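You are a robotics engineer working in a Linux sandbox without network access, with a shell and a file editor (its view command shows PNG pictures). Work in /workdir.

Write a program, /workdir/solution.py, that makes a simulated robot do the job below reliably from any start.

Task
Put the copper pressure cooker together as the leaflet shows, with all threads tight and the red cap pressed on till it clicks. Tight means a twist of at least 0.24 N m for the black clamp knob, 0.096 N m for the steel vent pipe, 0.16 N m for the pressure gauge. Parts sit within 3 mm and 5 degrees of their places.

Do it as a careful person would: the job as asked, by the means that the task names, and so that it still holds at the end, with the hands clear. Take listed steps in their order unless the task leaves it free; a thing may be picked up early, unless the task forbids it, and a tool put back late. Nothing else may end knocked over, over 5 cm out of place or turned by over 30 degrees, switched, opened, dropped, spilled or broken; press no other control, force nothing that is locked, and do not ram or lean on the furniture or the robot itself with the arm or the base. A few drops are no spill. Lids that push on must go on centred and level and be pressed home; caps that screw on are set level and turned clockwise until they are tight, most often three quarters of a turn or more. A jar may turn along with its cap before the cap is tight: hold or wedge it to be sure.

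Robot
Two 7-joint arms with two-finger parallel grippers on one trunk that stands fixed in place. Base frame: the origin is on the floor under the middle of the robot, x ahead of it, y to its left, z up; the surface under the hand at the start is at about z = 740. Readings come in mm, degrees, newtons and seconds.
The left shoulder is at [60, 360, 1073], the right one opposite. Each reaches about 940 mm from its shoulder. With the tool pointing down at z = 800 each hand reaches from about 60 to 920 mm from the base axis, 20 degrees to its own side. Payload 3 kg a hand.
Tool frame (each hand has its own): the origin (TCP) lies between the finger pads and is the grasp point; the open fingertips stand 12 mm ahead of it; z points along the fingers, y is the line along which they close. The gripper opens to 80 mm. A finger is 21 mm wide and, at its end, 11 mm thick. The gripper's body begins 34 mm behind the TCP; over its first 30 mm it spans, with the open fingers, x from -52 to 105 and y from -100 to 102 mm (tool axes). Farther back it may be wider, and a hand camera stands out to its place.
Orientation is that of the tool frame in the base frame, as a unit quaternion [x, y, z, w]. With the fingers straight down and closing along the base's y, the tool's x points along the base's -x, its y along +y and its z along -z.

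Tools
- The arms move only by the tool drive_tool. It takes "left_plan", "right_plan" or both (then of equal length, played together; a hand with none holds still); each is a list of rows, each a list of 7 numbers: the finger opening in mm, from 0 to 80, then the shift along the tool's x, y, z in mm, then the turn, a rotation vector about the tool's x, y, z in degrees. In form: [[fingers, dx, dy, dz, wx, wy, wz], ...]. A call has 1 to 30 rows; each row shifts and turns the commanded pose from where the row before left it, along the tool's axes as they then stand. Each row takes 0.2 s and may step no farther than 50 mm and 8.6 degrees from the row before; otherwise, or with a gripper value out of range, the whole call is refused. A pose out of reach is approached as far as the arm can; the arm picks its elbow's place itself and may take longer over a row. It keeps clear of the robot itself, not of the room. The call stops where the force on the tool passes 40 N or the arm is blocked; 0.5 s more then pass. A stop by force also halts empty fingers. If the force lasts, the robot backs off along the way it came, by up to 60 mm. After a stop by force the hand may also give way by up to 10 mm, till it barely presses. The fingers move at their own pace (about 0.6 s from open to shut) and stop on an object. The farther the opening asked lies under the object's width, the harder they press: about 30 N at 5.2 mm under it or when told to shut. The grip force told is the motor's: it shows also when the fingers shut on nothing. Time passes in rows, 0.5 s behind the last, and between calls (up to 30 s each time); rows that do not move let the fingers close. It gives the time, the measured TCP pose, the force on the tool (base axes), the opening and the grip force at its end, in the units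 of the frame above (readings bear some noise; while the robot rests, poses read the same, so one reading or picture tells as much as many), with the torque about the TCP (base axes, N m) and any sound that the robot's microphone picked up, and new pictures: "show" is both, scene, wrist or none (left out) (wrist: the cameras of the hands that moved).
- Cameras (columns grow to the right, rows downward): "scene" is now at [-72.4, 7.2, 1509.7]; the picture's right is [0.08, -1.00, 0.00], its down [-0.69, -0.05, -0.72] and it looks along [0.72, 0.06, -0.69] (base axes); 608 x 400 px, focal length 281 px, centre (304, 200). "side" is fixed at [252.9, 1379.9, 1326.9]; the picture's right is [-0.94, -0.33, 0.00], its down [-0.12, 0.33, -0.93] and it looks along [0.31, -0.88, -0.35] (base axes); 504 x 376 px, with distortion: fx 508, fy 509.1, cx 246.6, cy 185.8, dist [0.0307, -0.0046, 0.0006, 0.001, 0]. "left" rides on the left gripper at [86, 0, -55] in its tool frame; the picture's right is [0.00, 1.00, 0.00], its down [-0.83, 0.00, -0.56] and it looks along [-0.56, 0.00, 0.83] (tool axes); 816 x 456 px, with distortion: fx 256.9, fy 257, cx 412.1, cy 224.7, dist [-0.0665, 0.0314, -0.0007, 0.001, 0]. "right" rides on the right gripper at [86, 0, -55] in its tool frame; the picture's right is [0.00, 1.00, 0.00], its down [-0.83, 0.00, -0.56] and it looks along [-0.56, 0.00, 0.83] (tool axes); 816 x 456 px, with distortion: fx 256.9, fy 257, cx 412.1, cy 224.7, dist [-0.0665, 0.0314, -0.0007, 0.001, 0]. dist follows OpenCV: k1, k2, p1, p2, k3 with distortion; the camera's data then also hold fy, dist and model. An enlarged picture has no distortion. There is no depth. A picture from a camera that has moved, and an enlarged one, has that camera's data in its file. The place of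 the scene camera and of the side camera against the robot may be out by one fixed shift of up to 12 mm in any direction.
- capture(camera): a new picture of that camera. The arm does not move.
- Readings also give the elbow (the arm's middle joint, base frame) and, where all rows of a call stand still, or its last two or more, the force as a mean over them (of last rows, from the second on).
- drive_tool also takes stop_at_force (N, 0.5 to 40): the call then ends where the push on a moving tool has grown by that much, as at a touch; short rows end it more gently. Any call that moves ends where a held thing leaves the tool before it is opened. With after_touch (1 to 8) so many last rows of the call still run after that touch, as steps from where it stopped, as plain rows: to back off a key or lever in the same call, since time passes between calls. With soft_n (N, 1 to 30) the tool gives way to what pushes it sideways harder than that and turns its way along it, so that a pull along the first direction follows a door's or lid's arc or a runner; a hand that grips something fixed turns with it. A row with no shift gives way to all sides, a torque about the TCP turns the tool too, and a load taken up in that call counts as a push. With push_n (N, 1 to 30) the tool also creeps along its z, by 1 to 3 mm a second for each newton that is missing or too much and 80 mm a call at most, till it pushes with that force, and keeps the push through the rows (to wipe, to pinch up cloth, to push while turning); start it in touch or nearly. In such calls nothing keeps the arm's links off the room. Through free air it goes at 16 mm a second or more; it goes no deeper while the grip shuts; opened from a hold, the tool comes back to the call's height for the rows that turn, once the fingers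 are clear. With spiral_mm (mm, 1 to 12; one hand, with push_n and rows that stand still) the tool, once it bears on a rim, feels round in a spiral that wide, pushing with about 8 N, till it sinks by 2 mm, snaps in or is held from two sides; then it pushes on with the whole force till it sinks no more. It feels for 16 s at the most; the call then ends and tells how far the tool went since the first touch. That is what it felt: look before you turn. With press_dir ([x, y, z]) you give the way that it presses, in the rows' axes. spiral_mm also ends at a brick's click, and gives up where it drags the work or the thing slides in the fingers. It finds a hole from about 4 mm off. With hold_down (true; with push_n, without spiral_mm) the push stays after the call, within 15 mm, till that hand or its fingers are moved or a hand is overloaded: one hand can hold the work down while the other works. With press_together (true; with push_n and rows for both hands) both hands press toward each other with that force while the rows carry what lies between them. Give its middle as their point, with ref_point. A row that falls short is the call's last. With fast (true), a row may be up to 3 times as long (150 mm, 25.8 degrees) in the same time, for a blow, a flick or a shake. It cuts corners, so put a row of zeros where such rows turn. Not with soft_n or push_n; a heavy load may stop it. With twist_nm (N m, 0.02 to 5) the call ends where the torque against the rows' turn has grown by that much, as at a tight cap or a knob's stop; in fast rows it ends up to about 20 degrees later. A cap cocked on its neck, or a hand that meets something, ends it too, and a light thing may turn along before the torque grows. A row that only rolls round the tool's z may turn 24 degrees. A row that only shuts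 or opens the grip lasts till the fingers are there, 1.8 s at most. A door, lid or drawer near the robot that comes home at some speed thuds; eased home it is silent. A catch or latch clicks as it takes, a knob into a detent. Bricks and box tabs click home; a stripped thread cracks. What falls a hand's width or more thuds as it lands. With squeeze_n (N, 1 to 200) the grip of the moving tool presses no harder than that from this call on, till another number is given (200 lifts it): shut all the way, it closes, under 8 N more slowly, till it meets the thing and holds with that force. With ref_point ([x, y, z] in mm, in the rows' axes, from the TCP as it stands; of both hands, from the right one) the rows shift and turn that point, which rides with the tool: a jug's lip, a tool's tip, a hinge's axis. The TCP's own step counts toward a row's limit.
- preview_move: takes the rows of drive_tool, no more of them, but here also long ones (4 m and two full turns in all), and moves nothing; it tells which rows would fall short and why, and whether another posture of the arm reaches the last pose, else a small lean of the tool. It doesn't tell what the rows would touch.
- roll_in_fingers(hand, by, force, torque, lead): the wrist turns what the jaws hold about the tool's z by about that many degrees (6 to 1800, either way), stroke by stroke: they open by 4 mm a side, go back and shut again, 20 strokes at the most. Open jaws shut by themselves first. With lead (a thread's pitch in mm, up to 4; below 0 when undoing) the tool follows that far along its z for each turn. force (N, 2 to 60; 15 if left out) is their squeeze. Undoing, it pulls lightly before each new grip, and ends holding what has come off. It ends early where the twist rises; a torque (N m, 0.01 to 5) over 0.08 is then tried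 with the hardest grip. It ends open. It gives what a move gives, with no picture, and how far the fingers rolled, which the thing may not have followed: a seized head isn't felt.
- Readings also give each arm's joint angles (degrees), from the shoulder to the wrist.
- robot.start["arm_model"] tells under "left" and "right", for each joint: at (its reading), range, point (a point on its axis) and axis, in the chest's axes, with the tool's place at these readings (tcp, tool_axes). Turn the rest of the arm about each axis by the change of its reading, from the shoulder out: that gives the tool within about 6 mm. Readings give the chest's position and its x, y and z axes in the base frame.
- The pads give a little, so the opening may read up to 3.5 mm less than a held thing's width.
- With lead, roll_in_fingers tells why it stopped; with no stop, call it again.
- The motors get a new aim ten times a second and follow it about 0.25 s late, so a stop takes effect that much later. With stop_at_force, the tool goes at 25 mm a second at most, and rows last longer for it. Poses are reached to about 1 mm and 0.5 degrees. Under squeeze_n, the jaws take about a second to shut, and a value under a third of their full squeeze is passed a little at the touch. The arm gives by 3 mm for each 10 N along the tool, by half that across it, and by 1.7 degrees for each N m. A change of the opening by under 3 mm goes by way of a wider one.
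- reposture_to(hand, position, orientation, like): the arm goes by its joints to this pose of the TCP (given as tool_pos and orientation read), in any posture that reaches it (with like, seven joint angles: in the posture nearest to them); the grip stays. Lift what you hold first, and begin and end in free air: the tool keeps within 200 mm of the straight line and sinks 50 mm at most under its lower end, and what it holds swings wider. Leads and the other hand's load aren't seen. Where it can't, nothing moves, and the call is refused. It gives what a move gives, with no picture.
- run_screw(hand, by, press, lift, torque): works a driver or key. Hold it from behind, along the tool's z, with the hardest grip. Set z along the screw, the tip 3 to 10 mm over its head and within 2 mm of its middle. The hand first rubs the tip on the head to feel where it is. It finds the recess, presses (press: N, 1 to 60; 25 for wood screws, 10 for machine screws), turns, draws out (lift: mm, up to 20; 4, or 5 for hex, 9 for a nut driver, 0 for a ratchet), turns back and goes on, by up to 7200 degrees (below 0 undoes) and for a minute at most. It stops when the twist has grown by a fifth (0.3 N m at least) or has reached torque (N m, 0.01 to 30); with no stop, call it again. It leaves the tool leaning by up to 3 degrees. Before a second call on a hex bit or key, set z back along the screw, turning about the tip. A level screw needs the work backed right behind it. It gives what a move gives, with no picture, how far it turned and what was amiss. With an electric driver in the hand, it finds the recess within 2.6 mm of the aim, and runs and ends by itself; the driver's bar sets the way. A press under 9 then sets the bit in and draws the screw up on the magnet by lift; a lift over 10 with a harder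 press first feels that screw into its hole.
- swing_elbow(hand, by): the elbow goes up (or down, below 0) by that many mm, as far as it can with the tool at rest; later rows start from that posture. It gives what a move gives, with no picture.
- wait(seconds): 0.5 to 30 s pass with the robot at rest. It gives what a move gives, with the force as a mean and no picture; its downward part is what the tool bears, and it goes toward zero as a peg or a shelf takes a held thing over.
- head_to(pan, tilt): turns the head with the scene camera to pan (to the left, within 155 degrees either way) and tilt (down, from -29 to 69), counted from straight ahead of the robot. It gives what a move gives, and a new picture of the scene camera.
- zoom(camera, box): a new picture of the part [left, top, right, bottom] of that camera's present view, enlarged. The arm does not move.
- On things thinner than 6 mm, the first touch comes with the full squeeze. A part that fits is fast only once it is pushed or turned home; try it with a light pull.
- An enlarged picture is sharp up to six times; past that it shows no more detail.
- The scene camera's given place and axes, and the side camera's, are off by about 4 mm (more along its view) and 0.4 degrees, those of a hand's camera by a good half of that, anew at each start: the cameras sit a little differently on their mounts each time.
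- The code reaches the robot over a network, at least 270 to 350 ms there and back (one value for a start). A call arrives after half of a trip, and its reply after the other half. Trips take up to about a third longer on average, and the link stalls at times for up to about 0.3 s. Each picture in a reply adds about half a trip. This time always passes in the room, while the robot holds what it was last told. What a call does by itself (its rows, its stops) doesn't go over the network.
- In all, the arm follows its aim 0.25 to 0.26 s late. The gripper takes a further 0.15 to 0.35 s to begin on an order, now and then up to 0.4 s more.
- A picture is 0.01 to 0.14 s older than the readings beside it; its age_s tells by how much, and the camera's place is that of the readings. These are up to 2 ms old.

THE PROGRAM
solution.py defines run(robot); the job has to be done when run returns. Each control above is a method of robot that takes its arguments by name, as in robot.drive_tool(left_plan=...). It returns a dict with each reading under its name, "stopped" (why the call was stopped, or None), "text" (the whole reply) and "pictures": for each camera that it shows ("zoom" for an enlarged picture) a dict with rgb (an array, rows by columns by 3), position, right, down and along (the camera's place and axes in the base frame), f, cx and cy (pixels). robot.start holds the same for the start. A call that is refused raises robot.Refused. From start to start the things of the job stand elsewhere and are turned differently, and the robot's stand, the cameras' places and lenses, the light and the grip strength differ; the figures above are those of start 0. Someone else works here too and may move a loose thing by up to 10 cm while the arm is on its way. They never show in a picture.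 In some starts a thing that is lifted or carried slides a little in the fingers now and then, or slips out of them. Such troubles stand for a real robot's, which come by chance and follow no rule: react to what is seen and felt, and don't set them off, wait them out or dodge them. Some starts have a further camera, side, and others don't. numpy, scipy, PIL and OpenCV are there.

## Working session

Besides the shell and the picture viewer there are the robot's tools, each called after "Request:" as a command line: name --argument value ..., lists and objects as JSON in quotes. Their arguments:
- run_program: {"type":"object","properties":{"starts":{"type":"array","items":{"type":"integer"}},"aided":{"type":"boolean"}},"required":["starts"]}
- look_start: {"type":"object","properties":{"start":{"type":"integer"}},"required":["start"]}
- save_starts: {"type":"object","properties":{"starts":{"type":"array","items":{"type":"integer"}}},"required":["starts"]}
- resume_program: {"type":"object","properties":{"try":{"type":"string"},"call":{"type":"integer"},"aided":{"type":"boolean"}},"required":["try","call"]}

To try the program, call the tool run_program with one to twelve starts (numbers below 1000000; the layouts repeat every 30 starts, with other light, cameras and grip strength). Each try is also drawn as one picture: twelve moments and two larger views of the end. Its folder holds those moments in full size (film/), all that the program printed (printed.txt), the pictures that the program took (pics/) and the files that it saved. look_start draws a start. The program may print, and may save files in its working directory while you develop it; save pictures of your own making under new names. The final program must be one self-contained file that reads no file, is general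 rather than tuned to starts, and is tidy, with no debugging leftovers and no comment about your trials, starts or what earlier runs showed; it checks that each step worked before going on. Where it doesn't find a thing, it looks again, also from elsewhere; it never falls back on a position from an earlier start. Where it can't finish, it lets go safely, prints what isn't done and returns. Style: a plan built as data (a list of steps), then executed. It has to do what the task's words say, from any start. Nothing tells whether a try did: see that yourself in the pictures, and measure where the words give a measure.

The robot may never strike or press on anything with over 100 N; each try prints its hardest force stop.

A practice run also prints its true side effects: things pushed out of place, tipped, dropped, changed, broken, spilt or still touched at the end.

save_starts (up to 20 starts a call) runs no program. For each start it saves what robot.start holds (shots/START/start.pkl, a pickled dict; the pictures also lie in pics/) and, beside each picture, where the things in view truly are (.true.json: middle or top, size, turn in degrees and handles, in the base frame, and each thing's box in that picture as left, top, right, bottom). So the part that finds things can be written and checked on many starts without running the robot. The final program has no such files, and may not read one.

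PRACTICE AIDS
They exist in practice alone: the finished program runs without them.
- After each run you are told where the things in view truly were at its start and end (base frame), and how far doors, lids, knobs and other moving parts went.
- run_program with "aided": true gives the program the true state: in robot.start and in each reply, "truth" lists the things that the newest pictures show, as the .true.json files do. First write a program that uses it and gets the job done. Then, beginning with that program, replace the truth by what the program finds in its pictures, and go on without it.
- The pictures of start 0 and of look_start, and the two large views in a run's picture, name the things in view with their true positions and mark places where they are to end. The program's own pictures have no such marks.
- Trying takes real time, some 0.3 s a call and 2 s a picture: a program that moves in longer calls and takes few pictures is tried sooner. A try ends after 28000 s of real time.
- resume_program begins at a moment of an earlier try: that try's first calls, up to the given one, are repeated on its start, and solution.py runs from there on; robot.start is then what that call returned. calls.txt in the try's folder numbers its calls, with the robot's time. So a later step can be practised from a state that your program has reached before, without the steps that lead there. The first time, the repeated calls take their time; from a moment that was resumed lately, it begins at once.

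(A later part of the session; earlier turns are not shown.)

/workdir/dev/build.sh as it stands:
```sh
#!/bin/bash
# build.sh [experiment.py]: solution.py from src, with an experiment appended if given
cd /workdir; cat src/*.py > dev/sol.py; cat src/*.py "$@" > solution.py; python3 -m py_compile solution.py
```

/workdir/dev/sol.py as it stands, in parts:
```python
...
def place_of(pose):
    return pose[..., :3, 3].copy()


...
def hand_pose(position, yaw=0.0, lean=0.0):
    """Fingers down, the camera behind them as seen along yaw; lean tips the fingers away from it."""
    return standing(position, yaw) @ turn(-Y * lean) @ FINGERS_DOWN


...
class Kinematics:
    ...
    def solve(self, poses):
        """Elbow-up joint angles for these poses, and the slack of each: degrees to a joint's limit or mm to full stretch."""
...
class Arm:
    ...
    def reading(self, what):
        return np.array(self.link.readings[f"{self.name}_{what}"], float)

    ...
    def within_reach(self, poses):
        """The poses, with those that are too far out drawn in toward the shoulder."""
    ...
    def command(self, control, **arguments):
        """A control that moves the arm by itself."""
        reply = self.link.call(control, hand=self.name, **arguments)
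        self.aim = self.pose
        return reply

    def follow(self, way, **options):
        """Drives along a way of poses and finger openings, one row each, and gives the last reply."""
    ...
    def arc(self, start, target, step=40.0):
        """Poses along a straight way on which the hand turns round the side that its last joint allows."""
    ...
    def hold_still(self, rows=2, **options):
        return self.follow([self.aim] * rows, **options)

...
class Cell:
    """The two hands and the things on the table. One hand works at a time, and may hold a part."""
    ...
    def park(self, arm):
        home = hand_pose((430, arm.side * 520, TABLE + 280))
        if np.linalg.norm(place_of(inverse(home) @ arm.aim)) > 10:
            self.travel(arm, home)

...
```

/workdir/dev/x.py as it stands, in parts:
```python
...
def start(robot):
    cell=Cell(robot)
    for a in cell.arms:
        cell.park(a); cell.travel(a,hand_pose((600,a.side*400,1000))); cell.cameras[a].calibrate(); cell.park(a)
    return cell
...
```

View /workdir/v/wall.jpg

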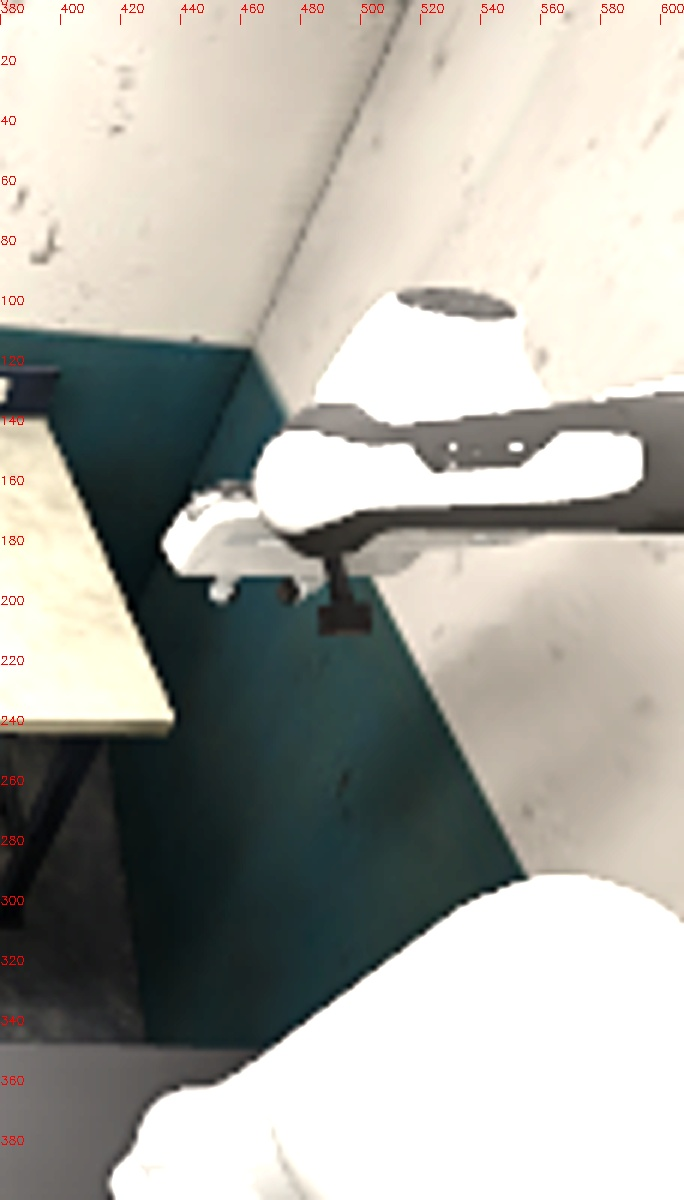

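```bash
cd /workdir && python3 - <<'E'
import numpy as np,json
J=json.load(open('runs/030_start47/pics/000_scene.json'))
def ray(u,v): return np.array(J['along'])+np.array(J['right'])*(u-304)/J['f']+np.array(J['down'])*(v-200)/J['f']
P=np.array(J['position'])
def at(u,v,z): r=ray(u,v); return (P+r*(z-P[2])/r[2]).round()
print('floor',at(415,247,0),at(429,347,0)); print('table',at(438,238,740),at(396,139,740))
for z in (800,900,1000,1100): print(z,at(463,117,z),at(555,292,z))
E
python3 - <<'E'
import pickle,numpy as np
s=pickle.load(open('/workdir/shots/17/start.pkl','rb'))
np.set_printoptions(precision=2,suppress=True)
for k,v in s['arm_model']['right'].items(): print(k,np.array(v).tolist())
for n in range(20):
    s=pickle.load(open(f'/workdir/shots/{n}/start.pkl','rb')); print(n,s['right_elbow'],s['right_joint angles'],s['right_tool_pos'])
E
```

```text
floor [1027. -749.    0.] [ 392. -642.    0.]
table [ 529. -476.  740.] [1209. -481.  740.]
800 [1353. -881.  800.] [ 295. -704.  800.]
900 [1152. -756.  900.] [ 243. -605.  900.]
1000 [ 951. -632. 1000.] [ 191. -505. 1000.]
1100 [ 750. -507. 1100.] [ 140. -406. 1100.]
at [13.17, 19.23, 4.88, 100.34, -1.85, 60.5, 18.68]
range [[-164.0, 164.0], [-99.0, 99.0], [-164.0, 164.0], [6.0, 174.0], [-164.0, 164.0], [-33.0, 179.0], [-209.0, 119.0]]
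point [[60.0, -360.0, 0.0], [60.0, -360.0, 0.0], [161.3, -336.3, 298.4], [235.3, -311.8, 271.3], [591.2, -194.2, 154.0], [591.2, -194.2, 154.0], [674.6, -166.0, 47.0]]
axis [[0.0, 0.0, 1.0], [-0.2278, 0.9737, 0.0], [0.3207, 0.075, 0.9442], [-0.3051, 0.9519, 0.028], [0.8246, 0.2788, -0.4923], [-0.3203, 0.9473, 0.0], [0.0001, 0.0, -1.0]]
slides [False, False, False, False, False, False, False]
tcp [674.6, -166.0, -53.0]
tool_axes [[-1.0, -0.0001, -0.0001], [-0.0001, 1.0, 0.0], [0.0001, 0.0, -1.0]]
0 [189.4, -324.5, 1368.2] [11.3, 10.2, 4.6, 98.1, -0.8, 71.7, 16.1] [652.8, -195.1, 1120.3]
1 [15.2, -355.9, 1395.2] [1.0, -22.7, 4.7, 145.3, 2.2, 57.4, 4.2] [467.9, -317.9, 1051.6]
2 [190.2, -340.9, 1371.3] [5.4, 8.8, 3.9, 112.1, -0.7, 59.2, 9.7] [642.3, -266.0, 1039.7]
3 [100.7, -342.3, 1394.7] [13.6, -6.8, 5.7, 123.6, 0.8, 63.1, 18.9] [543.6, -189.5, 1089.5]
4 [173.3, -326.6, 1380.0] [13.3, 6.5, 5.7, 115.5, -0.8, 58.0, 19.4] [604.6, -174.5, 1037.2]
5 [16.1, -359.0, 1396.9] [10.2, -22.2, 6.6, 142.1, 2.9, 59.9, 14.9] [460.8, -236.1, 1068.4]
6 [101.1, -339.3, 1400.6] [17.6, -6.7, 5.7, 118.1, 0.7, 68.6, 23.0] [537.5, -151.8, 1126.3]
7 [37.8, -356.4, 1401.1] [5.3, -18.1, 4.7, 143.2, 1.8, 54.9, 8.7] [483.2, -284.2, 1038.3]
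8 [114.6, -318.3, 1391.9] [30.6, -2.9, 5.2, 126.2, 0.3, 56.7, 35.6] [482.0, -55.1, 1043.9]
9 [157.6, -318.2, 1383.0] [20.0, 4.3, 4.9, 117.1, -0.4, 58.7, 25.1] [572.4, -123.6, 1045.8]
10 [74.6, -343.6, 1398.7] [20.2, -11.4, 6.8, 124.2, 1.5, 67.1, 26.3] [496.9, -132.8, 1118.4]
11 [116.2, -340.0, 1394.1] [13.8, -3.8, 4.9, 127.2, 0.4, 56.7, 18.5] [547.9, -194.4, 1044.6]
12 [181.8, -311.4, 1368.5] [18.2, 9.4, 5.3, 108.0, -1.0, 62.7, 23.9] [610.9, -123.2, 1061.8]
13 [42.3, -350.7, 1398.2] [8.4, -17.5, 8.0, 138.1, 2.8, 59.3, 14.7] [485.7, -231.0, 1066.5]
14 [167.2, -335.1, 1381.5] [9.6, 5.1, 4.8, 104.7, -0.4, 70.2, 14.5] [629.6, -216.4, 1121.2]
15 [174.5, -324.4, 1376.8] [13.4, 7.0, 5.4, 105.2, -0.7, 67.8, 19.0] [624.5, -171.9, 1100.8]
16 [153.9, -338.5, 1384.1] [9.1, 2.3, 4.9, 123.4, -0.2, 54.3, 14.2] [586.9, -228.7, 1021.1]
17 [235.5, -311.4, 1345.4] [13.2, 19.2, 4.9, 100.3, -1.8, 60.5, 18.7] [674.6, -166.0, 1020.2]
18 [217.1, -301.5, 1355.7] [18.5, 15.8, 4.4, 101.5, -1.3, 62.7, 23.4] [644.1, -117.9, 1045.1]
19 [117.5, -341.8, 1393.9] [13.1, -4.0, 4.9, 126.9, 0.4, 57.1, 17.8] [550.0, -200.2, 1047.4]
```

```bash
cd /workdir && cat > dev/x.py <<'E'

def run(robot):
    np.set_printoptions(precision=0,suppress=True,linewidth=200)
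    cell=Cell(robot); L,R=cell.arms
    out=open('log.txt','w')
    def show(tag,arm=R): print(tag,place_of(arm.pose),'J',arm.reading('joint angles'),'E',arm.reading('elbow'),'ik',arm.kinematics.solve(arm.pose)[0][0],file=out,flush=True)
    cell.park(L); show('start')
    def go(tag,P,n=5):
        way=R.within_reach(R.arc(R.aim,P))
        for i in range(0,len(way),n):
            R.follow(way[i:i+n]+way[i:i+n][-1:]); show(tag)
    go('a',hand_pose((740,100,900),0,16))
    go('b',hand_pose((740,100,900),110,0))
    go('c',hand_pose((740,100,900),-60,0))
    go('d',hand_pose((790,140,900),45,35))
    go('home',hand_pose((430,-450,1020)))
    R.command('swing_elbow',by=150); show('swing')
    R.hold_still(10); show('still')
    go('e',hand_pose((600,-200,900),-130,15))
    go('f',hand_pose((600,-200,900),100,35))
    go('home',hand_pose((430,-450,1020)))
    R.command('swing_elbow',by=150); show('swing')
    go('g',hand_pose((790,140,900),45,35),30)
    go('home',hand_pose((430,-450,1020)),30)
E
dev/build.sh dev/x.py
```

```text
(no output)
```

Request:
run_program --starts '[5]' --aided true

```text
start 5: the program ran to its end; ended at 90 s after 41 calls; force stops 0; side effects: none; picture: runs/031_start5/film.png
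truly, at the start (base frame, mm): copper cooker pot middle [740.0, -66.0, 800.0], turned -90.0 degrees; cross trivet middle [881.0, 154.0, 748.0], turned 145.0 degrees; steel steamer insert middle [885.0, -237.0, 771.0], turned -90.0 degrees; blue sealing ring middle [683.0, 262.0, 745.0], turned -118.0 degrees; steel cooker lid middle [695.0, -354.0, 764.0], turned -19.0 degrees; brass valve weight middle [595.0, -73.0, 761.0], turned -89.0 degrees; black clamp knob middle [656.0, 122.0, 749.0], turned 17.0 degrees; black clamp knob middle [703.0, 237.0, 749.0], turned 43.0 degrees; steel vent pipe middle [573.0, 131.0, 756.0], turned 0.0 degrees; red safety cap middle [545.0, -131.0, 748.0], turned -67.0 degrees; pressure gauge middle [593.0, -191.0, 771.0], turned -90.0 degrees
truly, at the end (base frame, mm): copper cooker pot middle [740.0, -66.0, 800.0], turned -90.0 degrees; cross trivet middle [881.0, 154.0, 748.0], turned 145.0 degrees; steel steamer insert middle [885.0, -237.0, 771.0], turned -90.0 degrees; blue sealing ring middle [683.0, 262.0, 745.0], turned -118.0 degrees; steel cooker lid middle [695.0, -354.0, 764.0], turned -19.0 degrees; brass valve weight middle [595.0, -73.0, 761.0], turned -89.0 degrees; black clamp knob middle [656.0, 122.0, 749.0], turned 17.0 degrees; black clamp knob middle [703.0, 237.0, 749.0], turned 43.0 degrees; steel vent pipe middle [573.0, 131.0, 756.0], turned 0.0 degrees; red safety cap middle [545.0, -131.0, 748.0], turned -67.0 degrees; pressure gauge middle [593.0, -191.0, 771.0], turned -90.0 degrees
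```

```bash
cd /workdir && cat runs/031_start5/log.txt | sed 's/\. / /g; s/\.\]/]/g'
```

```text
start [ 461 -236 1068] J [ 10 -22   7 142   3  60  15] E [  16 -359 1397] ik [ 17 -22   0 142  -0  60  17]
a [578 -95 996] J [ 14   8  14 122  -8  45  33] E [ 178 -310 1378] ik [ 28   8  -0 122  -5  45  31]
a [694  41 928] J [ 25  39  11  86 -20  45  45] E [ 291 -236 1262] ik [ 34  39  -1  86 -10  44  40]
a [740 101 901] J [ 31  57   9  60 -21  52  46] E [ 320 -193 1183] ik [ 36  56  -1  60 -11  51  42]
b [740 100 901] J [ 28  61  15  52 -22  60   9] E [ 328 -196 1155] ik [36 60 -1 52 -7 59  4]
b [740 100 901] J [ 27  68  20  38 -23  71 -28] E [ 334 -191 1117] ik [ 35  67  -1  38  -3  70 -33]
b [724  91 901] J [ 24  66  25  42 -24  75 -62] E [ 337 -200 1127] ik [ 34  64  -0  42  -0  73 -69]
b [725  89 900] J [ 24  68  26  39 -24  76 -70] E [ 336 -198 1127] ik [ 34  66   0  40   0  75 -76]
c [723  89 899] J [ 26  66  21  41 -20  75 -33] E [ 336 -196 1127] ik [ 34  65   0  41   0  74 -39]
c [722  87 900] J [ 27  64  16  43 -16  74   3] E [ 334 -193 1139] ik [34 63 -0 44 -0 73 -2]
c [724  90 900] J [ 30  66  11  40 -11  75  38] E [ 333 -189 1129] ik [34 65 -0 40 -0 74 35]
c [723  89 900] J [31 65  6 42 -6 74 74] E [ 329 -186 1133] ik [34 64  0 42  0 74 72]
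c [725  90 900] J [33 66  3 39 -3 75 95] E [ 324 -181 1126] ik [34 66  0 39  0 75 94]
d [746 106 900] J [ 27  62  13  49 -11  59  64] E [ 333 -197 1148] ik [34 62  1 50  2 58 60]
d [766 120 899] J [ 23  62  19  55 -16  43  33] E [ 342 -210 1148] ik [33 61  1 56  6 42 24]
d [786 137 900] J [ 20  66  24  55 -22  31   2] E [ 347 -215 1134] ik [ 33  63   1  55  10  29 -12]
d [790 140 900] J [ 20  68  26  54 -24  28  -4] E [ 348 -218 1128] ik [ 33  64   2  55  11  27 -20]
home [691 -25 935] J [ -1  33  30 107 -17  21   3] E [ 291 -323 1300] ik [ 26  29   2 107  18  21 -20]
home [ 588 -185  965] J [-26   6  43 134   6  27  -9] E [ 172 -352 1384] ik [ 17   5   1 134  15  28 -15]
home [ 491 -352 1001] J [-32 -19  32 148  20  45 -22] E [  50 -305 1392] ik [ -1 -17   1 149   6  43 -12]
home [ 429 -450 1020] J [-39 -29  25 153  15  54 -25] E [  14 -279 1386] ik [-14 -26   0 153   0  53 -14]
swing [ 430 -450 1020] J [-28 -27  14 153   8  53 -20] E [   7 -311 1388] ik [-14 -26  -0 153  -0  53 -14]
still [ 430 -450 1020] J [-28 -27  14 153   8  53 -20] E [   7 -311 1388] ik [-14 -26  -0 153  -0  53 -14]
e [ 457 -410 1000] J [-20 -20  13 150   3  51 -45] E [  37 -333 1400] ik [ -6 -19  -1 150  -3  51 -40]
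e [ 481 -371  982] J [-13 -13  12 147  -1  49 -72] E [  69 -344 1400] ik [  0 -13  -0 147  -5  49 -69]
e [ 510 -332  963] J [ -8  -5  13 141  -5  49 -99] E [ 114 -349 1395] ik [  6  -5  -1 141  -7  49 -98]
e [ 536 -294  945] J [  -5    2   14  134   -8   50 -128] E [ 154 -348 1385] ik [  10    3   -0  134   -8   50 -129]
e [ 563 -255  927] J [  -4   11   18  126  -12   54 -158] E [ 199 -342 1370] ik [  14   11   -0  126   -8   53 -161]
e [ 589 -216  908] J [  -4   20   22  117  -17   58 -187] E [ 243 -340 1347] ik [  18   19   -0  117   -9   56 -193]
e [ 600 -201  900] J [  -4   24   24  113  -20   60 -198] E [ 259 -341 1328] ik [  19   22   -1  113   -9   58 -206]
f [ 600 -201  900] J [  -6   21   22  117   -7   52 -177] E [ 248 -349 1343] ik [  15   20    1  117    3   52 -184]
f [ 600 -200  900] J [  -8   20   22  121    8   46 -157] E [ 240 -355 1346] ik [  13   19    1  120   17   48 -164]
f [ 599 -201  900] J [ -10   20   22  122   24   45 -140] E [ 241 -362 1345] ik [  10   18    2  121   32   48 -145]
f [ 599 -200  900] J [ -13   20   22  123   39   47 -121] E [ 240 -367 1344] ik [   6   19    2  122   46   51 -126]
home [ 546 -278  936] J [-12   5  16 135  32  48 -88] E [ 168 -360 1383] ik [  2   5   1 135  33  48 -89]
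home [ 491 -356  974] J [-16 -10  13 145  20  49 -55] E [  87 -349 1400] ik [ -4 -10   1 145  17  49 -53]
home [ 443 -434 1013] J [-25 -24  13 151   9  53 -25] E [  20 -322 1395] ik [-12 -23   1 151   3  52 -20]
home [ 431 -450 1019] J [-27 -26  14 153   8  53 -20] E [   8 -310 1393] ik [-14 -26   0 153   0  52 -14]
swing [ 431 -450 1019] J [-27 -26  14 153   8  53 -20] E [  10 -312 1394] ik [-14 -26   0 153   0  52 -14]
g [788 140 898] J [ 23  66  20  55 -15  28  -8] E [ 346 -212 1131] ik [ 33  64   2  55  12  27 -20]
home [ 428 -450 1019] J [-28 -27  15 153   8  53 -20] E [   6 -309 1392] ik [-14 -26   0 153   0  53 -14]
```

```bash
cd /workdir && awk '/MOUNT trivet/,/\[7[0-9][0-9]s/' runs/030_start30/log.txt | grep -v -E "hold (trivet|insert)|track pot" | cut -c1-200 | head -70
```

```text
[172s c52 cpu96] MOUNT trivet
[172s c52 cpu138]   move trivet l0/0d36(28) w25 at [739.6 146.1 744.5]
[203s c53 cpu138]    ! swing_elbow ['left hand out of reach, approached as far as the arm can: row 1']
[210s c55 cpu138]   track trivet [851.8 349.2 739.5] T0.2 y42.6 d[ 1.2 -0.4 -0.2] r[-0.1  0.2 -0.2] s0.71
[214s c57 cpu139]   track trivet [851.9 349.2 739.5] T0.2 y42.6 d[ 0.1 -0.  -0.1] r[-0.1  0.2 -0. ] s0.37 FAILED
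[214s c57 cpu139]   TROUBLE the trivet is not where it was
[214s c57 cpu139] RECOVER 
[237s c69 cpu140]    ! swing_elbow ['right hand out of reach, approached as far as the arm can: row 1']
[249s c77 cpu140]   large pot [739.5 146.6 740.3] T0.5 y-89.9
[249s c77 cpu141]   large ring [751.5 483.1 739.7] T0.1 y0.0
[249s c77 cpu142]   large lid [ 701.9 -265.3  740. ] T0.2 y127.3
[249s c77 cpu143]   large insert [883.2 -62.1 740.4] T0.2 y0.0
[249s c77 cpu145]   large trivet [788.7 336.1 739.7] T0.1 y-41.8
[249s c77 cpu146]   large board [592.8 146.2 740. ] T0.1 y90.1
[249s c77 cpu146]   large leaflet [1013.4  147.   740.4] T0.1 y0.1
[249s c77 cpu150] MOUNT trivet
[249s c77 cpu185]   move trivet l0/1d36(27) w25 at [739.6 146.5 745. ]
[285s c79 cpu185]    ! swing_elbow ['left hand out of reach, approached as far as the arm can: row 1']
[288s c81 cpu185]   track trivet [788.8 336.1 740.6] T0.5 y-41.8 d[ 0.  -0.1  0.8] r[ 0.3 -0.4  0.1] s0.57
[293s c83 cpu186]   track trivet [788.8 336.  740.3] T0.3 y-41.9 d[0.1 0.3 0.5] r[ 0.1  0.3 -0.1] s0.56
[300s c86 cpu186]   lower 12.0 touch=False F[0.6 0.4 0.5] [790.  336.4 763.1]
[330s c103 cpu189]   lower 52.8 touch=False F[ 0.2  0.2 -0.7] load [739.4 146.  782.6] T0.5 y0.1
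[331s c104 cpu189]   lower 2.2 touch=False F[ 0.4  0.1 -0.6] load [740.3 146.1 781. ] T0.5 y0.1
[336s c108 cpu189]   set_on [ 0.1 -0.4 41. ] T0.1 y90.1 F [-0.6  0.2 -1.2]  TRUE trivet [739.0, 146.0, 789.0] y0.0 T0 err[ 0.5 -0.3 -0.5]  TRUE pot [740.0, 146.0, 800.0] y-90.0 T0 err[-0.1 -0.1 -0.2]
[348s c116 cpu191]   track trivet [739.6 146.2 745. ] T0.1 y0.2 d[-0.9 -0.1  0.5] r[-0.2 -0.4  0.1] s0.72
[348s c116 cpu191]   INSPECTED trivet [-0.8 -0.1  1. ] [ 0.4 -0.3 -0.2]  TRUE trivet [740.0, 146.0, 753.0] y0.0 T0 err[-0.4  0.2 -0.2]  TRUE pot [740.0, 146.0, 800.0] y-90.0 T0 err[ 0.4  0.  -0.7]
[348s c116 cpu191] MOUNT insert
[348s c116 cpu196]   move insert r35/35d8(12) w19.7 at [740.4 146.3 760.6]
[362s c118 cpu196]    ! swing_elbow ['right hand out of reach, approached as far as the arm can: row 1']
[367s c120 cpu196]   track insert [883.4 -62.5 740.4] T0.4 y0.0 d[ 0.  -0.5 -0. ] r[ 0.2 -0.3 -0. ] s0.62
[372s c122 cpu196]   track insert [883.3 -62.6 740.4] T0.3 y0.0 d[-0.2 -0.2 -0. ] r[ 0.2 -0.3 -0. ] s0.61
[379s c125 cpu197]   lower 12.0 touch=False F[0.1 0.7 0. ] [875.6 -68.1 801.5]
[415s c147 cpu199]   lower 64.7 touch=False F[ 0.1 -0.6 -1.5] load [741.3 146.1 774.4] T0.1 y29.9
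[421s c151 cpu199]   lower 4.6 touch=False F[-0.9 -0.3 -1.9] load [740.5 145.9 769.4] T0.1 y29.9
[421s c151 cpu199]   set_on [-0.   0.  29.3] T0.2 y119.8 F [-0.9 -0.3 -1.9]  TRUE insert [741.0, 146.0, 800.0] y-73.0 T0 err[-0.5 -0.   0.1]  TRUE pot [740.0, 146.0, 800.0] y-90.0 T0 err[ 0.5 -0.2  0.
[439s c160 cpu202]   track insert [740.7 145.6 761.3] T0.3 y30.0 d[ 0.4  0.2 -0.1] r[ 0.  -0.3 -0. ] s0.72
[439s c160 cpu202]   INSPECTED insert [0.5 0.1 0. ] [-0.2  0.1 -0. ]  TRUE insert [741.0, 146.0, 792.0] y-73.0 T0 err[-0.4 -0.4 -0. ]  TRUE pot [740.0, 146.0, 800.0] y-90.0 T0 err[ 0.2 -0.5  0. ]
[439s c160 cpu202] MOUNT ring
[439s c160 cpu206]   move ring l0/0d2(3) w9 at [740.1 145.5 829.8]
[447s c161 cpu206]    ! swing_elbow ['left hand out of reach, approached as far as the arm can: row 1']
[451s c163 cpu206]   track ring [751.7 482.9 739.8] T0.1 y0.0 d[ 0.1 -0.1  0.1] r[-0.1 -0.1  0. ] s0.79
[455s c165 cpu207]   track ring [751.7 482.9 740. ] T0.1 y0.0 d[ 0.1 -0.   0.1] r[-0.1 -0.   0. ] s0.85
[462s c168 cpu207]   lower 12.0 touch=False F[0.7 0.2 0.3] [792.2 552.9 756.8]
[467s c172 cpu207]   hold ring  d[ 0.7  0.  -0.2] r[ 0.1 -0.3  0. ] s0.90 w8.2
[473s c173 cpu207]   FORCED DROP ring [744.2 344.6 890.9] T0.4 y-11.7
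[473s c173 cpu207]   TROUBLE the left hand was stopped on its way
[473s c173 cpu207] RECOVER 
[506s c192 cpu208]   large pot [739.8 145.6 740.2] T0.1 y-89.8
[506s c192 cpu210]   large ring [744.8 343.2 739.9] T0.2 y-0.0
[506s c192 cpu211]   large lid [ 702.2 -265.5  739.7] T0.3 y127.2
[506s c192 cpu212]   large board [593.  145.4 739.9] T0.1 y90.0
[506s c192 cpu212]   large leaflet [1013.   146.   740.5] T0.1 y0.1
[528s c197 cpu223]   id [737.5 507.5 740. ] first knob [732.1 498.6 740. ] T0.0 y-6.1 mid [732.1 498.6 749.3] s0.69 tone 0.5  TRUE first knob [732.0, 499.0, 749.0] y54.0 T0 err[ 0.1 -0.4  0.3]
[528s c197 cpu223] MOUNT ring
[528s c197 cpu228]   move ring l0/0d2(3) w9 at [740.  145.5 830. ]
[542s c199 cpu228]   track ring [745.1 343.3 740. ] T0.1 y-0.0 d[0.3 0.2 0.1] r[-0.1 -0.   0. ] s0.80
[546s c201 cpu228]   track ring [745.2 343.3 739.9] T0.2 y-0.0 d[ 0.   0.  -0.1] r[-0.2 -0.1 -0. ] s0.85
[553s c204 cpu228]   lower 12.0 touch=False F[ 0.5 -0.1  0.7] [667.8 322.9 755.2]
[558s c208 cpu229]   hold ring  d[-0.  -0.4 -0.1] r[-0.  -0.2  0. ] s0.91 w8.7
[562s c209 cpu229]    ! drive_tool ['heard: thud', 'stopped in row 10 (left hand): the held thing left the tool; the commanded pose is now the measured one']
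[562s c209 cpu229]   TROUBLE the left hand was stopped on its way
[562s c209 cpu229] RECOVER 
[596s c228 cpu230]   large pot [739.7 146.1 740.3] T0.3 y-90.2
[596s c228 cpu232]   large ring [705.7 344.  740. ] T0.2 y0.0
[596s c228 cpu232]   large lid [ 701.8 -265.4  740.2] T0.3 y127.3
[596s c228 cpu233]   large board [592.9 146.7 740.4] T0.2 y90.0
[596s c228 cpu233]   large leaflet [1012.8  146.6  740.7] T0.1 y0.0
[596s c228 cpu237] MOUNT ring
[596s c228 cpu244]   move ring l0/0d2(5) w9 at [740.  145.7 830.1]
[617s c231 cpu244]   track ring [705.9 343.8 740. ] T0.1 y0.0 d[ 0.1 -0.2  0. ] r[-0.1 -0.1  0. ] s0.79
```

View /workdir/runs/030_start30/film.png

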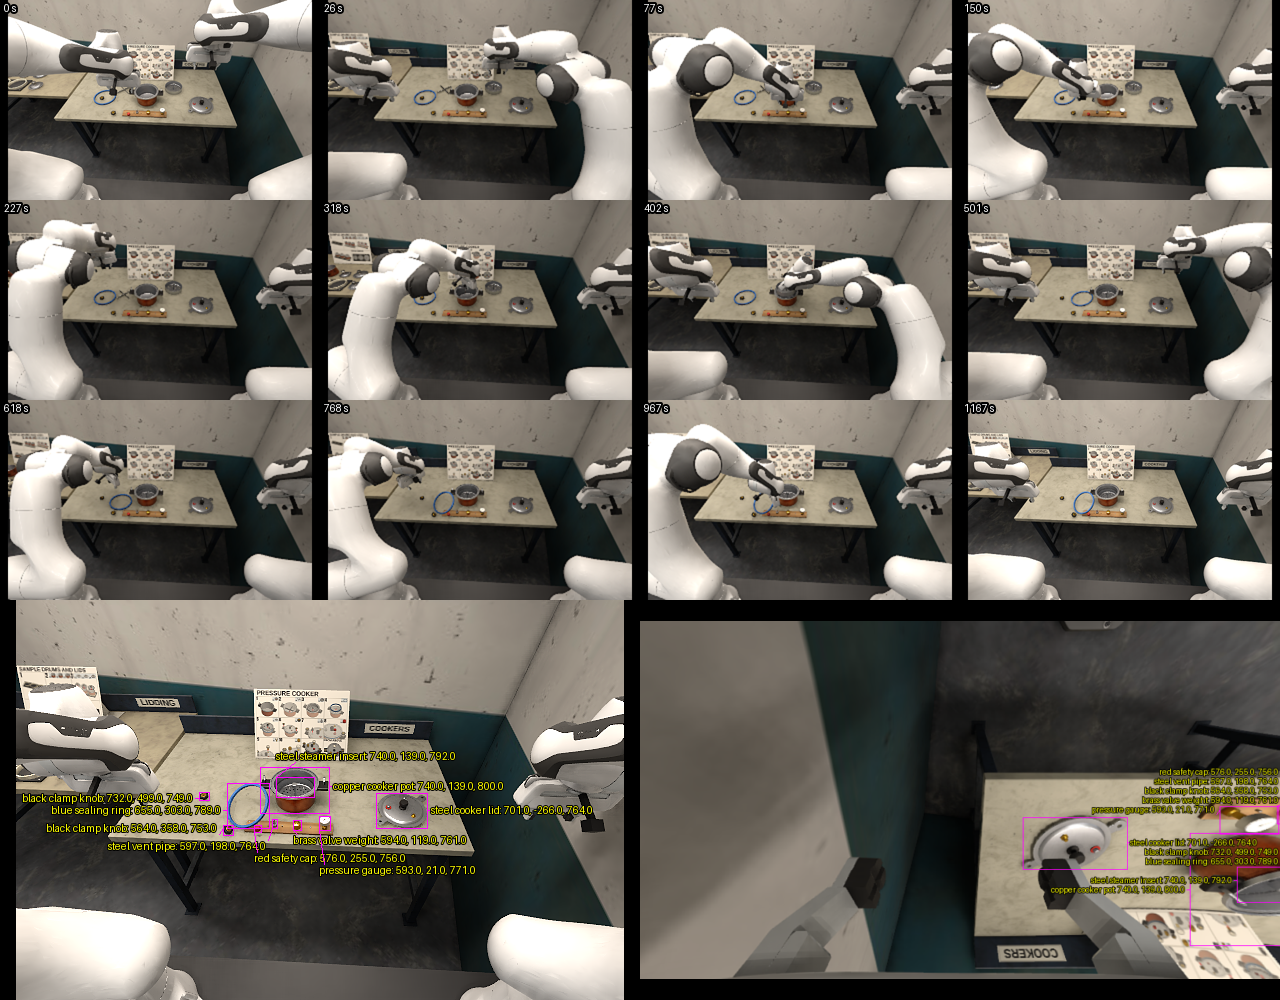

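```bash
cd /workdir && grep -n -B7 -A12 "left the tool" runs/027_start2/log.txt | cut -c1-220; grep -n -B4 -A3 "left the tool" runs/029_start37/log.txt | cut -c1-200; grep -l "left the tool" runs/*/log.txt runs/*/printed.txt
```

```text
220-[1326s c602 cpu211] MOUNT vent pipe
221-[1326s c602 cpu212]   move vent pipe l0/0s105(2) w19.8 at [747.7  15.9 857.2]
222-[1333s c603 cpu212]    ! swing_elbow ['left hand out of reach, approached as far as the arm can: row 1']
223-[1336s c605 cpu212]   track vent pipe [683.  164.  739.9] T0.0 y0.0 d[-0.4 -0.  -0.2] r[-0.  0.  0.] s0.47
224-[1340s c607 cpu213]   track vent pipe [683.2 163.7 739.3] T0.1 y0.0 d[ 0.2 -0.3 -0.7] r[-0.   0.1 -0. ] s0.56
225-[1351s c613 cpu213]   lower 12.0 touch=False F[-0.4 -0.4  1. ] [683.8 163.7 753.5]
226-[1355s c616 cpu213]   hold vent pipe  d[-0.3  0.5 -0.6] r[-0.  -0.5 -0. ] s0.81 w18.9
227:[1359s c617 cpu214]    ! drive_tool ['stopped in row 9 (left hand): the held thing left the tool; the commanded pose is now the measured one']
228-[1359s c617 cpu214]   TROUBLE the left hand was stopped on its way
229-[1359s c617 cpu214] RECOVER 
230-[1364s c620 cpu214]    ! swing_elbow ['left hand out of reach, approached as far as the arm can: row 1']
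231-[1383s c630 cpu214]    ! swing_elbow ['right hand out of reach, approached as far as the arm can: row 1']
232-[1395s c638 cpu215]   large lid [776.3 -29.1 833.7] T0.1 y-92.8
233-[1395s c638 cpu216]   large board [628.8 -31.2 739.3] T0.1 y-90.2
234-[1395s c638 cpu216]   large leaflet [1050.   -31.8  740.3] T0.1 y-0.1
235-[1412s c642 cpu225]   id [590. 205. 740.] vent pipe [588.2 205.1 739.6] T0.0 y0.0 mid [588.2 205.1 755.5] s0.53 tone 0.5
236-[1412s c642 cpu225] MOUNT vent pipe
237-[1412s c642 cpu226]   move vent pipe r0/0s105(3) w19.8 at [748.   15.8 856.7]
238-[1418s c644 cpu227]   track vent pipe [587.9 205.3 739.5] T0.0 y0.0 d[-0.3  0.2 -0.1] r[ 0. -0.  0.] s0.51
239-[1422s c646 cpu227]   track vent pipe [588.1 205.5 739.5] T0.1 y0.0 d[0.1 0.2 0. ] r[-0.  -0.1 -0. ] s0.57
49-[337s c117 cpu158]   move ring l0/0d2(3) w9 at [775.3 -30.7 829.6]
50-[351s c120 cpu158]   track ring [725.2 262.4 740.2] T0.3 y-0.0 d[-0.2 -0.   0.4] r[-0.  -0.3 -0. ] s0.77
51-[355s c122 cpu159]   track ring [725.3 262.4 740. ] T0.4 y-0.0 d[ 0.   0.  -0.2] r[-0.  -0.4 -0. ] s0.83
52-[362s c125 cpu159]   lower 12.0 touch=False F[ 0.2  0.1 -0.3] [684.  191.4 755.9]
53:[367s c128 cpu159]    ! drive_tool ['stopped in row 7 (left hand): the held thing left the tool; the commanded pose is now the measured one']
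54-[367s c128 cpu159]   TROUBLE the ring does not come up
55-[367s c128 cpu159] RECOVER 
56-[400s c147 cpu159]   large pot [775.2 -31.8 738.9] T0.3 y-90.1
runs/027_start2/log.txt
runs/029_start37/log.txt
runs/030_start30/log.txt
runs/015_start0/printed.txt
runs/018_start0/printed.txt
```

```bash
cd /workdir && sed -n 57,62p runs/029_start37/log.txt | cut -c1-200; grep -B3 -A2 "left the tool" runs/015_start0/printed.txt runs/018_start0/printed.txt | cut -c1-260 | head -30; grep -n -E "not where it was" -B4 runs/030_start32/log.txt runs/027_start3/log.txt | cut -c1-200; grep -E "id \[" runs/030_start32/log.txt | cut -c1-200 | head -12
```

```text
[400s c147 cpu161]   large ring [726.3 261.7 739.4] T0.1 y-0.0
[400s c147 cpu161]   large lid [ 732.5 -354.6  740.1] T0.1 y-38.1
[400s c147 cpu162]   large board [627.6 -31.6 739.6] T0.1 y-90.1
[400s c147 cpu162]   large leaflet [1038.3  -24.9  740.1] T0.0 y1.9
[400s c147 cpu165] MOUNT ring
[400s c147 cpu168]   move ring l0/0d2(3) w9 at [774.9 -31.5 828.7]
runs/015_start0/printed.txt-2 7 T [ 0.08 -0.04  0.26] F [3.8 4.3 0.8] 34.0 118.7 pot [718, 142, 800] y-103 t0 z[740, 860] | lid [719, 143, 863] y-102 t3 z[832, 893] | knob [742, 249, 854] y-141 t0 z[844, 863]  []
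runs/015_start0/printed.txt-2 8 T [ 0.14 -0.18  0.39] F [ 3.9 -1.  -0.1] 34.0 103.7 pot [711, 138, 800] y-106 t0 z[740, 860] | lid [712, 139, 863] y-106 t3 z[832, 893] | knob [741, 244, 854] y-144 t0 z[844, 863]  []
runs/015_start0/printed.txt-2 9 T [ 0.08 -0.06  0.29] F [ 2.3  0.8 -0.1] 32.5 88.7 pot [707, 134, 800] y-106 t0 z[740, 860] | lid [708, 135, 863] y-105 t3 z[832, 893] | knob [737, 240, 854] y-144 t0 z[844, 863]  []
runs/015_start0/printed.txt:2 10 T [-0.02 -0.05  0.02] F [-0.2 -0.1  0. ] 0.1 72.9 pot [701, 122, 800] y-104 t0 z[740, 860] | lid [702, 123, 862] y-104 t3 z[832, 893] | knob [728, 229, 854] y-140 t0 z[844, 863]  ['stopped in row 6 (left hand): the held thing l
--
runs/018_start0/printed.txt-  fit vent pipe high [596.78 198.1  747.87] tilt [-0.04 -0.03] yaw -61.0 0.7
runs/018_start0/printed.txt-  fit vent pipe low [596.72 198.2  748.17] tilt [0.04 0.01] yaw -61.0 0.73
runs/018_start0/printed.txt-t=856.6 down: left p=[607.9 198.9 789.5] lag=[0. 0. 0.] F=[ 0.2 -0.5  1. ] T=[0.01 0.05 0.  ] w=28.7 gf=0.0 q=[  8.  30.   7. 126. -15.  17. -31.] extra=['stops so far: 2, the hardest at 55 N', "stopped in row 3 (left hand): the for
runs/018_start0/printed.txt:t=858.5 shut: left p=[608.1 198.8 793.1] lag=[0. 0. 0.] F=[-1.1 -0.4  0.8] T=[-0.04  0.03  0.07] w=0.0 gf=23.5 q=[  7.  30.   8. 125. -14.  20. -33.] extra=['stops so far: 7, the hardest at 55 N', 'stopped in row 3 (left hand): the 
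runs/018_start0/printed.txt-t=862.0 lifted: left p=[607.3 199.  822.8] lag=[-0.38  0.07 -0.16] F=[ 0.2 -0.6 -0.6] T=[0.02 0.01 0.02] w=0.0 gf=22.8 q=[  6.  26.  10. 126. -13.  23. -34.] extra=['stops so far: 7, the hardest at 55 N']
runs/018_start0/printed.txt-  held vent pipe  change [0.15 0.41 0.02] [-0.52 -0.15  0.02] 0.13 w 0.0
runs/030_start32/log.txt-138-[814s c364 cpu202] MOUNT second knob
runs/030_start32/log.txt-139-[814s c364 cpu237]   move second knob l25/25s45(11) w35.8 at [ 778.2 -139.6  853.5]
runs/030_start32/log.txt-140-[848s c366 cpu238]   track second knob [734.9 319.5 740.9] T0.1 y33.8 d[-0.3  0.   0.4] r[-0.1  0.1  0. ] s0.72
runs/030_start32/log.txt-141-[852s c368 cpu239]   track second knob [734.9 319.5 740.9] T0.1 y33.8 d[-0.1  0.   0.2] r[-0.1  0.1 -0.1] s0.38 FAILED
runs/030_start32/log.txt:142:[852s c368 cpu240]   TROUBLE the second knob is not where it was
--
runs/027_start3/log.txt-296-[1805s c815 cpu272] MOUNT weight
runs/027_start3/log.txt-297-[1805s c815 cpu272]   move weight l0/0(0) w26.4 at [712.6  48.7 871.7]
runs/027_start3/log.txt-298-[1816s c818 cpu272]   track weight [646.5 317.3 740.8] T0.2 y-0.0 d[-0.2 -0.1  0. ] r[-0.1 -0.2 -0. ] s0.86
runs/027_start3/log.txt-299-[1821s c820 cpu273]   track weight [646.5 317.3 740.8] T0.2 y-0.0 d[-0.  0. -0.] r[-0.1 -0.2 -0. ] s0.44 FAILED
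runs/027_start3/log.txt:300:[1821s c820 cpu273]   TROUBLE the weight is not where it was
[42s c27 cpu18]   large lid [ 728.6 -315.6  739.3] T0.1 y-22.7
[80s c31 cpu50]   id [740.  322.5 740. ] first knob [735.2 319.5 740.5] T0.0 y33.8 mid [735.2 319.5 749.7] s0.70 tone 0.4  TRUE first knob [735.0, 320.0, 749.0] y154.0 T0 err[ 0.2 -0.5  0.7]
[97s c35 cpu64]   id [655.  247.5 740. ] second knob [650.6 245.2 740.4] T0.0 y31.1 mid [650.6 245.2 749.7] s0.75 tone 0.3  TRUE second knob [650.0, 245.0, 749.0] y-89.0 T0 err[0.6 0.2 0.7]
[117s c39 cpu73]   id [650. 135. 740.] weight [649.2 128.8 745.8] T26.0 y90.2 mid [649.1 134.4 757.3] s0.88 tone 0.6  TRUE weight [649.0, 134.0, 757.0] y-86.0 T26 err[0.1 0.4 0.3]
[134s c43 cpu81]   id [ 622.5 -105.   747.6] cap [ 626.2 -104.2  748.6] T0.0 y-0.0 mid [ 626.2 -104.2  756.6] s0.86 tone 0.4  TRUE cap [626.0, -104.0, 756.0] y-91.0 T0 err[ 0.2 -0.2  0.6]
[149s c47 cpu89]   id [ 635.  -152.5  747.6] gauge [ 628.7 -156.1  748.3] T0.0 y-0.0 mid [ 628.7 -156.1  771.3] s0.79 tone 0.3  TRUE gauge [629.0, -156.0, 771.0] y-90.0 T0 err[-0.3 -0.1  0.3]
[164s c51 cpu92]   id [685. 165. 740.] vent pipe [683.2 163.7 739.8] T0.0 y-0.0 mid [683.2 163.7 755.7] s0.58 tone 0.4  TRUE vent pipe [683.0, 164.0, 756.0] y-81.0 T0 err[ 0.2 -0.3 -0.3]
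[490s c207 cpu169]   track lid [ 727.4 -316.8  740.3] T0.4 y-22.4 d[-1.1 -1.1  1. ] r[-0.1  0.4  0.4] s0.89
[495s c209 cpu170]   track lid [ 727.6 -316.6  740.1] T0.3 y-22.4 d[ 0.4  0.2 -0.1] r[ 0.   0.3 -0. ] s0.87
[606s c260 cpu178]   track lid [775.9 -29.9 834.2] T0.3 y-89.6 d[-0.9 -1.4  0.1] r[ 0.3 -0.  -0.3] s0.64
[606s c260 cpu178]   INSPECTED lid [-0.5 -1.   0.2] [-0.1 -0.2  0.3]  TRUE lid [776.0, -31.0, 858.0] y-90.0 T0 err[-0.   1.   0.7]  TRUE pot [776.0, -29.0, 800.0] y-89.0 T0 err[0.5 0.1 0.1]
[640s c275 cpu183]   track lid [776.4 -30.1 834.5] T0.3 y-89.5 d[ 0.5 -0.3  0.2] r[ 0.  -0.1  0.1] s0.71
```

```bash
cd /workdir && awk '/FORCED DROP vent/,/MOUNT vent/' runs/030_start33/log.txt | grep -E "id |TROUBLE|RECOVER|MOUNT" | cut -c1-220 | head -40; grep -E "id \[" runs/030_start{18,19,31,32,35,36,47}/log.txt | grep -v nothing | awk -F'c' '{print}' | grep -E "T(2[0-9]|[3-9][0-9]|1[0-9][0-9])\." | cut -c10-230
```

```text
[1260s c572 cpu276]   TROUBLE the left hand was stopped on its way
[1260s c572 cpu276] RECOVER 
[1293s c592 cpu278]   large lid [741.9   4.4 834.4] T0.2 y-92.2
[1313s c597 cpu287]   id [768.3 214.9 891.7] nothing
[1323s c601 cpu290]   id [770. 220. 740.] nothing
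[1339s c607 cpu292]   id [667.5 327.5 740. ] nothing
[1349s c612 cpu295]   id [557.5 105.  740. ] nothing
[1360s c616 cpu298]   id [711.5  71.7 852.2] nothing
[1370s c620 cpu301]   id [744.5  70.4 852.2] nothing
[1379s c624 cpu305]   id [777.5  69.1 852.2] nothing
[1389s c628 cpu308]   id [677.3  40.  852.3] nothing
[1399s c632 cpu311]   id [710.2  38.8 852.3] nothing
[1408s c636 cpu313]   id [743.2  37.5 852.3] nothing
[1416s c640 cpu316]   id [776.2  36.2 852.3] nothing
[1426s c644 cpu319]   id [809.2  34.9 852.3] nothing
[1439s c649 cpu323]   id [676.    7.1 852.4] nothing
[1448s c653 cpu326]   id [708.9   5.8 852.4] nothing
[1459s c657 cpu329]   id [741.9   4.5 852.4] nothing
[1469s c661 cpu332]   id [774.9   3.2 852.4] nothing
[1479s c665 cpu336]   id [807.9   1.9 852.3] nothing
[1490s c669 cpu339]   id [674.7 -25.9 852.5] nothing
[1501s c673 cpu342]   id [707.7 -27.2 852.5] nothing
[1518s c678 cpu346]   id [740.6 -28.5 852.5] nothing
[1528s c682 cpu349]   id [773.6 -29.8 852.5] nothing
[1538s c686 cpu352]   id [806.6 -31.1 852.4] nothing
[1548s c690 cpu355]   id [706.4 -60.2 852.6] nothing
[1557s c694 cpu358]   id [739.3 -61.5 852.6] nothing
[1567s c698 cpu361]   id [772.3 -62.8 852.5] nothing
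[1567s c698 cpu361] RECOVER 
[1602s c718 cpu362]   large lid [742.6   4.9 834.1] T0.1 y-92.2
[1618s c722 cpu372]   id [768.3 214.9 891.7] nothing
[1628s c726 cpu376]   id [770. 220. 740.] vent pipe [768.9 220.6 739.5] T0.0 y0.0 mid [768.9 220.6 755.5] s0.47 tone 0.3  TRUE vent pipe [769.0, 221.0, 756.0] y-43.0 T0 err[-0.1 -0.4 -0.5]
[1628s c726 cpu376] MOUNT vent pipe
start18/log.txt:[99s c35 cpu62]   id [557.5 270.  740. ] weight [559.4 270.5 744.8] T21.3 y-144.5 mid [554.7 270.4 756.7] s0.86 tone 0.5  TRUE weight [555.0, 270.0, 757.0] y170.0 T22 err[-0.3  0.4 -0.3]
start19/log.txt:[1916s c881 cpu350]   id [657.5 -12.5 740. ] weight [648.4 -24.  753.6] T89.5 y83.7 mid [649.7 -11.2 753.7] s0.78 tone 0.3  TRUE weight [649.0, -11.0, 753.0] y-6.0 T90 err[ 0.7 -0.2  0.7]
start19/log.txt:[1970s c905 cpu362]   id [655. -10. 740.] weight [647.8 -24.2 753.4] T90.9 y-96.8 mid [649.2 -11.4 753.2] s0.80 tone 0.7  TRUE weight [649.0, -11.0, 753.0] y-6.0 T90 err[ 0.2 -0.4  0.2]
start19/log.txt:[2019s c928 cpu373]   id [657.5 -12.5 740. ] weight [648.5 -24.1 753.4] T89.7 y85.1 mid [649.8 -11.4 753.5] s0.76 tone 0.6  TRUE weight [649.0, -11.0, 753.0] y-6.0 T90 err[ 0.8 -0.4  0.5]
start19/log.txt:[2072s c951 cpu387]   id [655. -10. 740.] weight [648.3 -24.  752.7] T90.3 y-96.3 mid [649.6 -11.3 752.7] s0.78 tone 0.7  TRUE weight [649.0, -11.0, 753.0] y-6.0 T90 err[ 0.6 -0.3 -0.3]
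start19/log.txt:[2123s c974 cpu400]   id [657.5 -12.5 740. ] weight [648.7 -24.1 753.1] T89.4 y84.0 mid [650.  -11.4 753.2] s0.81 tone 0.4  TRUE weight [649.0, -11.0, 753.0] y-6.0 T90 err[ 1.  -0.4  0.2]
start32/log.txt:[117s c39 cpu73]   id [650. 135. 740.] weight [649.2 128.8 745.8] T26.0 y90.2 mid [649.1 134.4 757.3] s0.88 tone 0.6  TRUE weight [649.0, 134.0, 757.0] y-86.0 T26 err[0.1 0.4 0.3]
start32/log.txt:[2095s c977 cpu410]   id [697.5  22.5 740. ] weight [690.1  35.8 752.7] T90.1 y80.9 mid [689.7  23.  752.7] s0.70 tone 0.5  TRUE weight [690.0, 22.0, 753.0] y-2.0 T90 err[-0.3  1.  -0.3]
start32/log.txt:[2149s c1001 cpu424]   id [695.  25. 740.] weight [690.2  35.  754.5] T90.9 y84.5 mid [689.7  22.3 754.3] s0.89 tone 0.6  TRUE weight [690.0, 22.0, 753.0] y-2.0 T90 err[-0.3  0.3  1.3]
start32/log.txt:[2200s c1024 cpu437]   id [697.5  22.5 740. ] weight [690.5  35.8 753.6] T89.9 y-108.0 mid [690.2  23.  753.6] s0.74 tone 0.6  TRUE weight [690.0, 22.0, 753.0] y-2.0 T90 err[0.2 1.  0.6]
start32/log.txt:[2255s c1047 cpu452]   id [695.  25. 740.] weight [690.3  35.2 754.4] T90.7 y84.7 mid [689.8  22.4 754.3] s0.89 tone 0.6  TRUE weight [690.0, 22.0, 753.0] y-2.0 T90 err[-0.2  0.4  1.3]
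start32/log.txt:[2308s c1070 cpu467]   id [697.5  22.5 740. ] weight [690.4  35.6 753.9] T90.0 y-125.3 mid [690.   22.8 754. ] s0.71 tone 0.6  TRUE weight [690.0, 22.0, 753.0] y-2.0 T90 err[0.  0.8 1. ]
start47/log.txt:[156s c47 cpu92]   id [602.5 -97.5 740. ] gauge [599.6 -91.4 785.1] T180.0 y-180.0 mid [599.6 -91.4 762.2] s0.73 tone 0.5  TRUE gauge [600.0, -91.0, 763.0] y-55.0 T180 err[-0.4 -0.4 -0.8]
start47/log.txt:[1824s c793 cpu447]   id [ 630.4 -120.3  740. ] gauge [628.7 -91.5 747.9] T73.9 y-96.5 mid [ 627.  -113.5  754.3] s0.62 tone 0.4  TRUE gauge [627.0, -113.0, 755.0] y4.0 T74 err[-0.  -0.5 -0.7]
```

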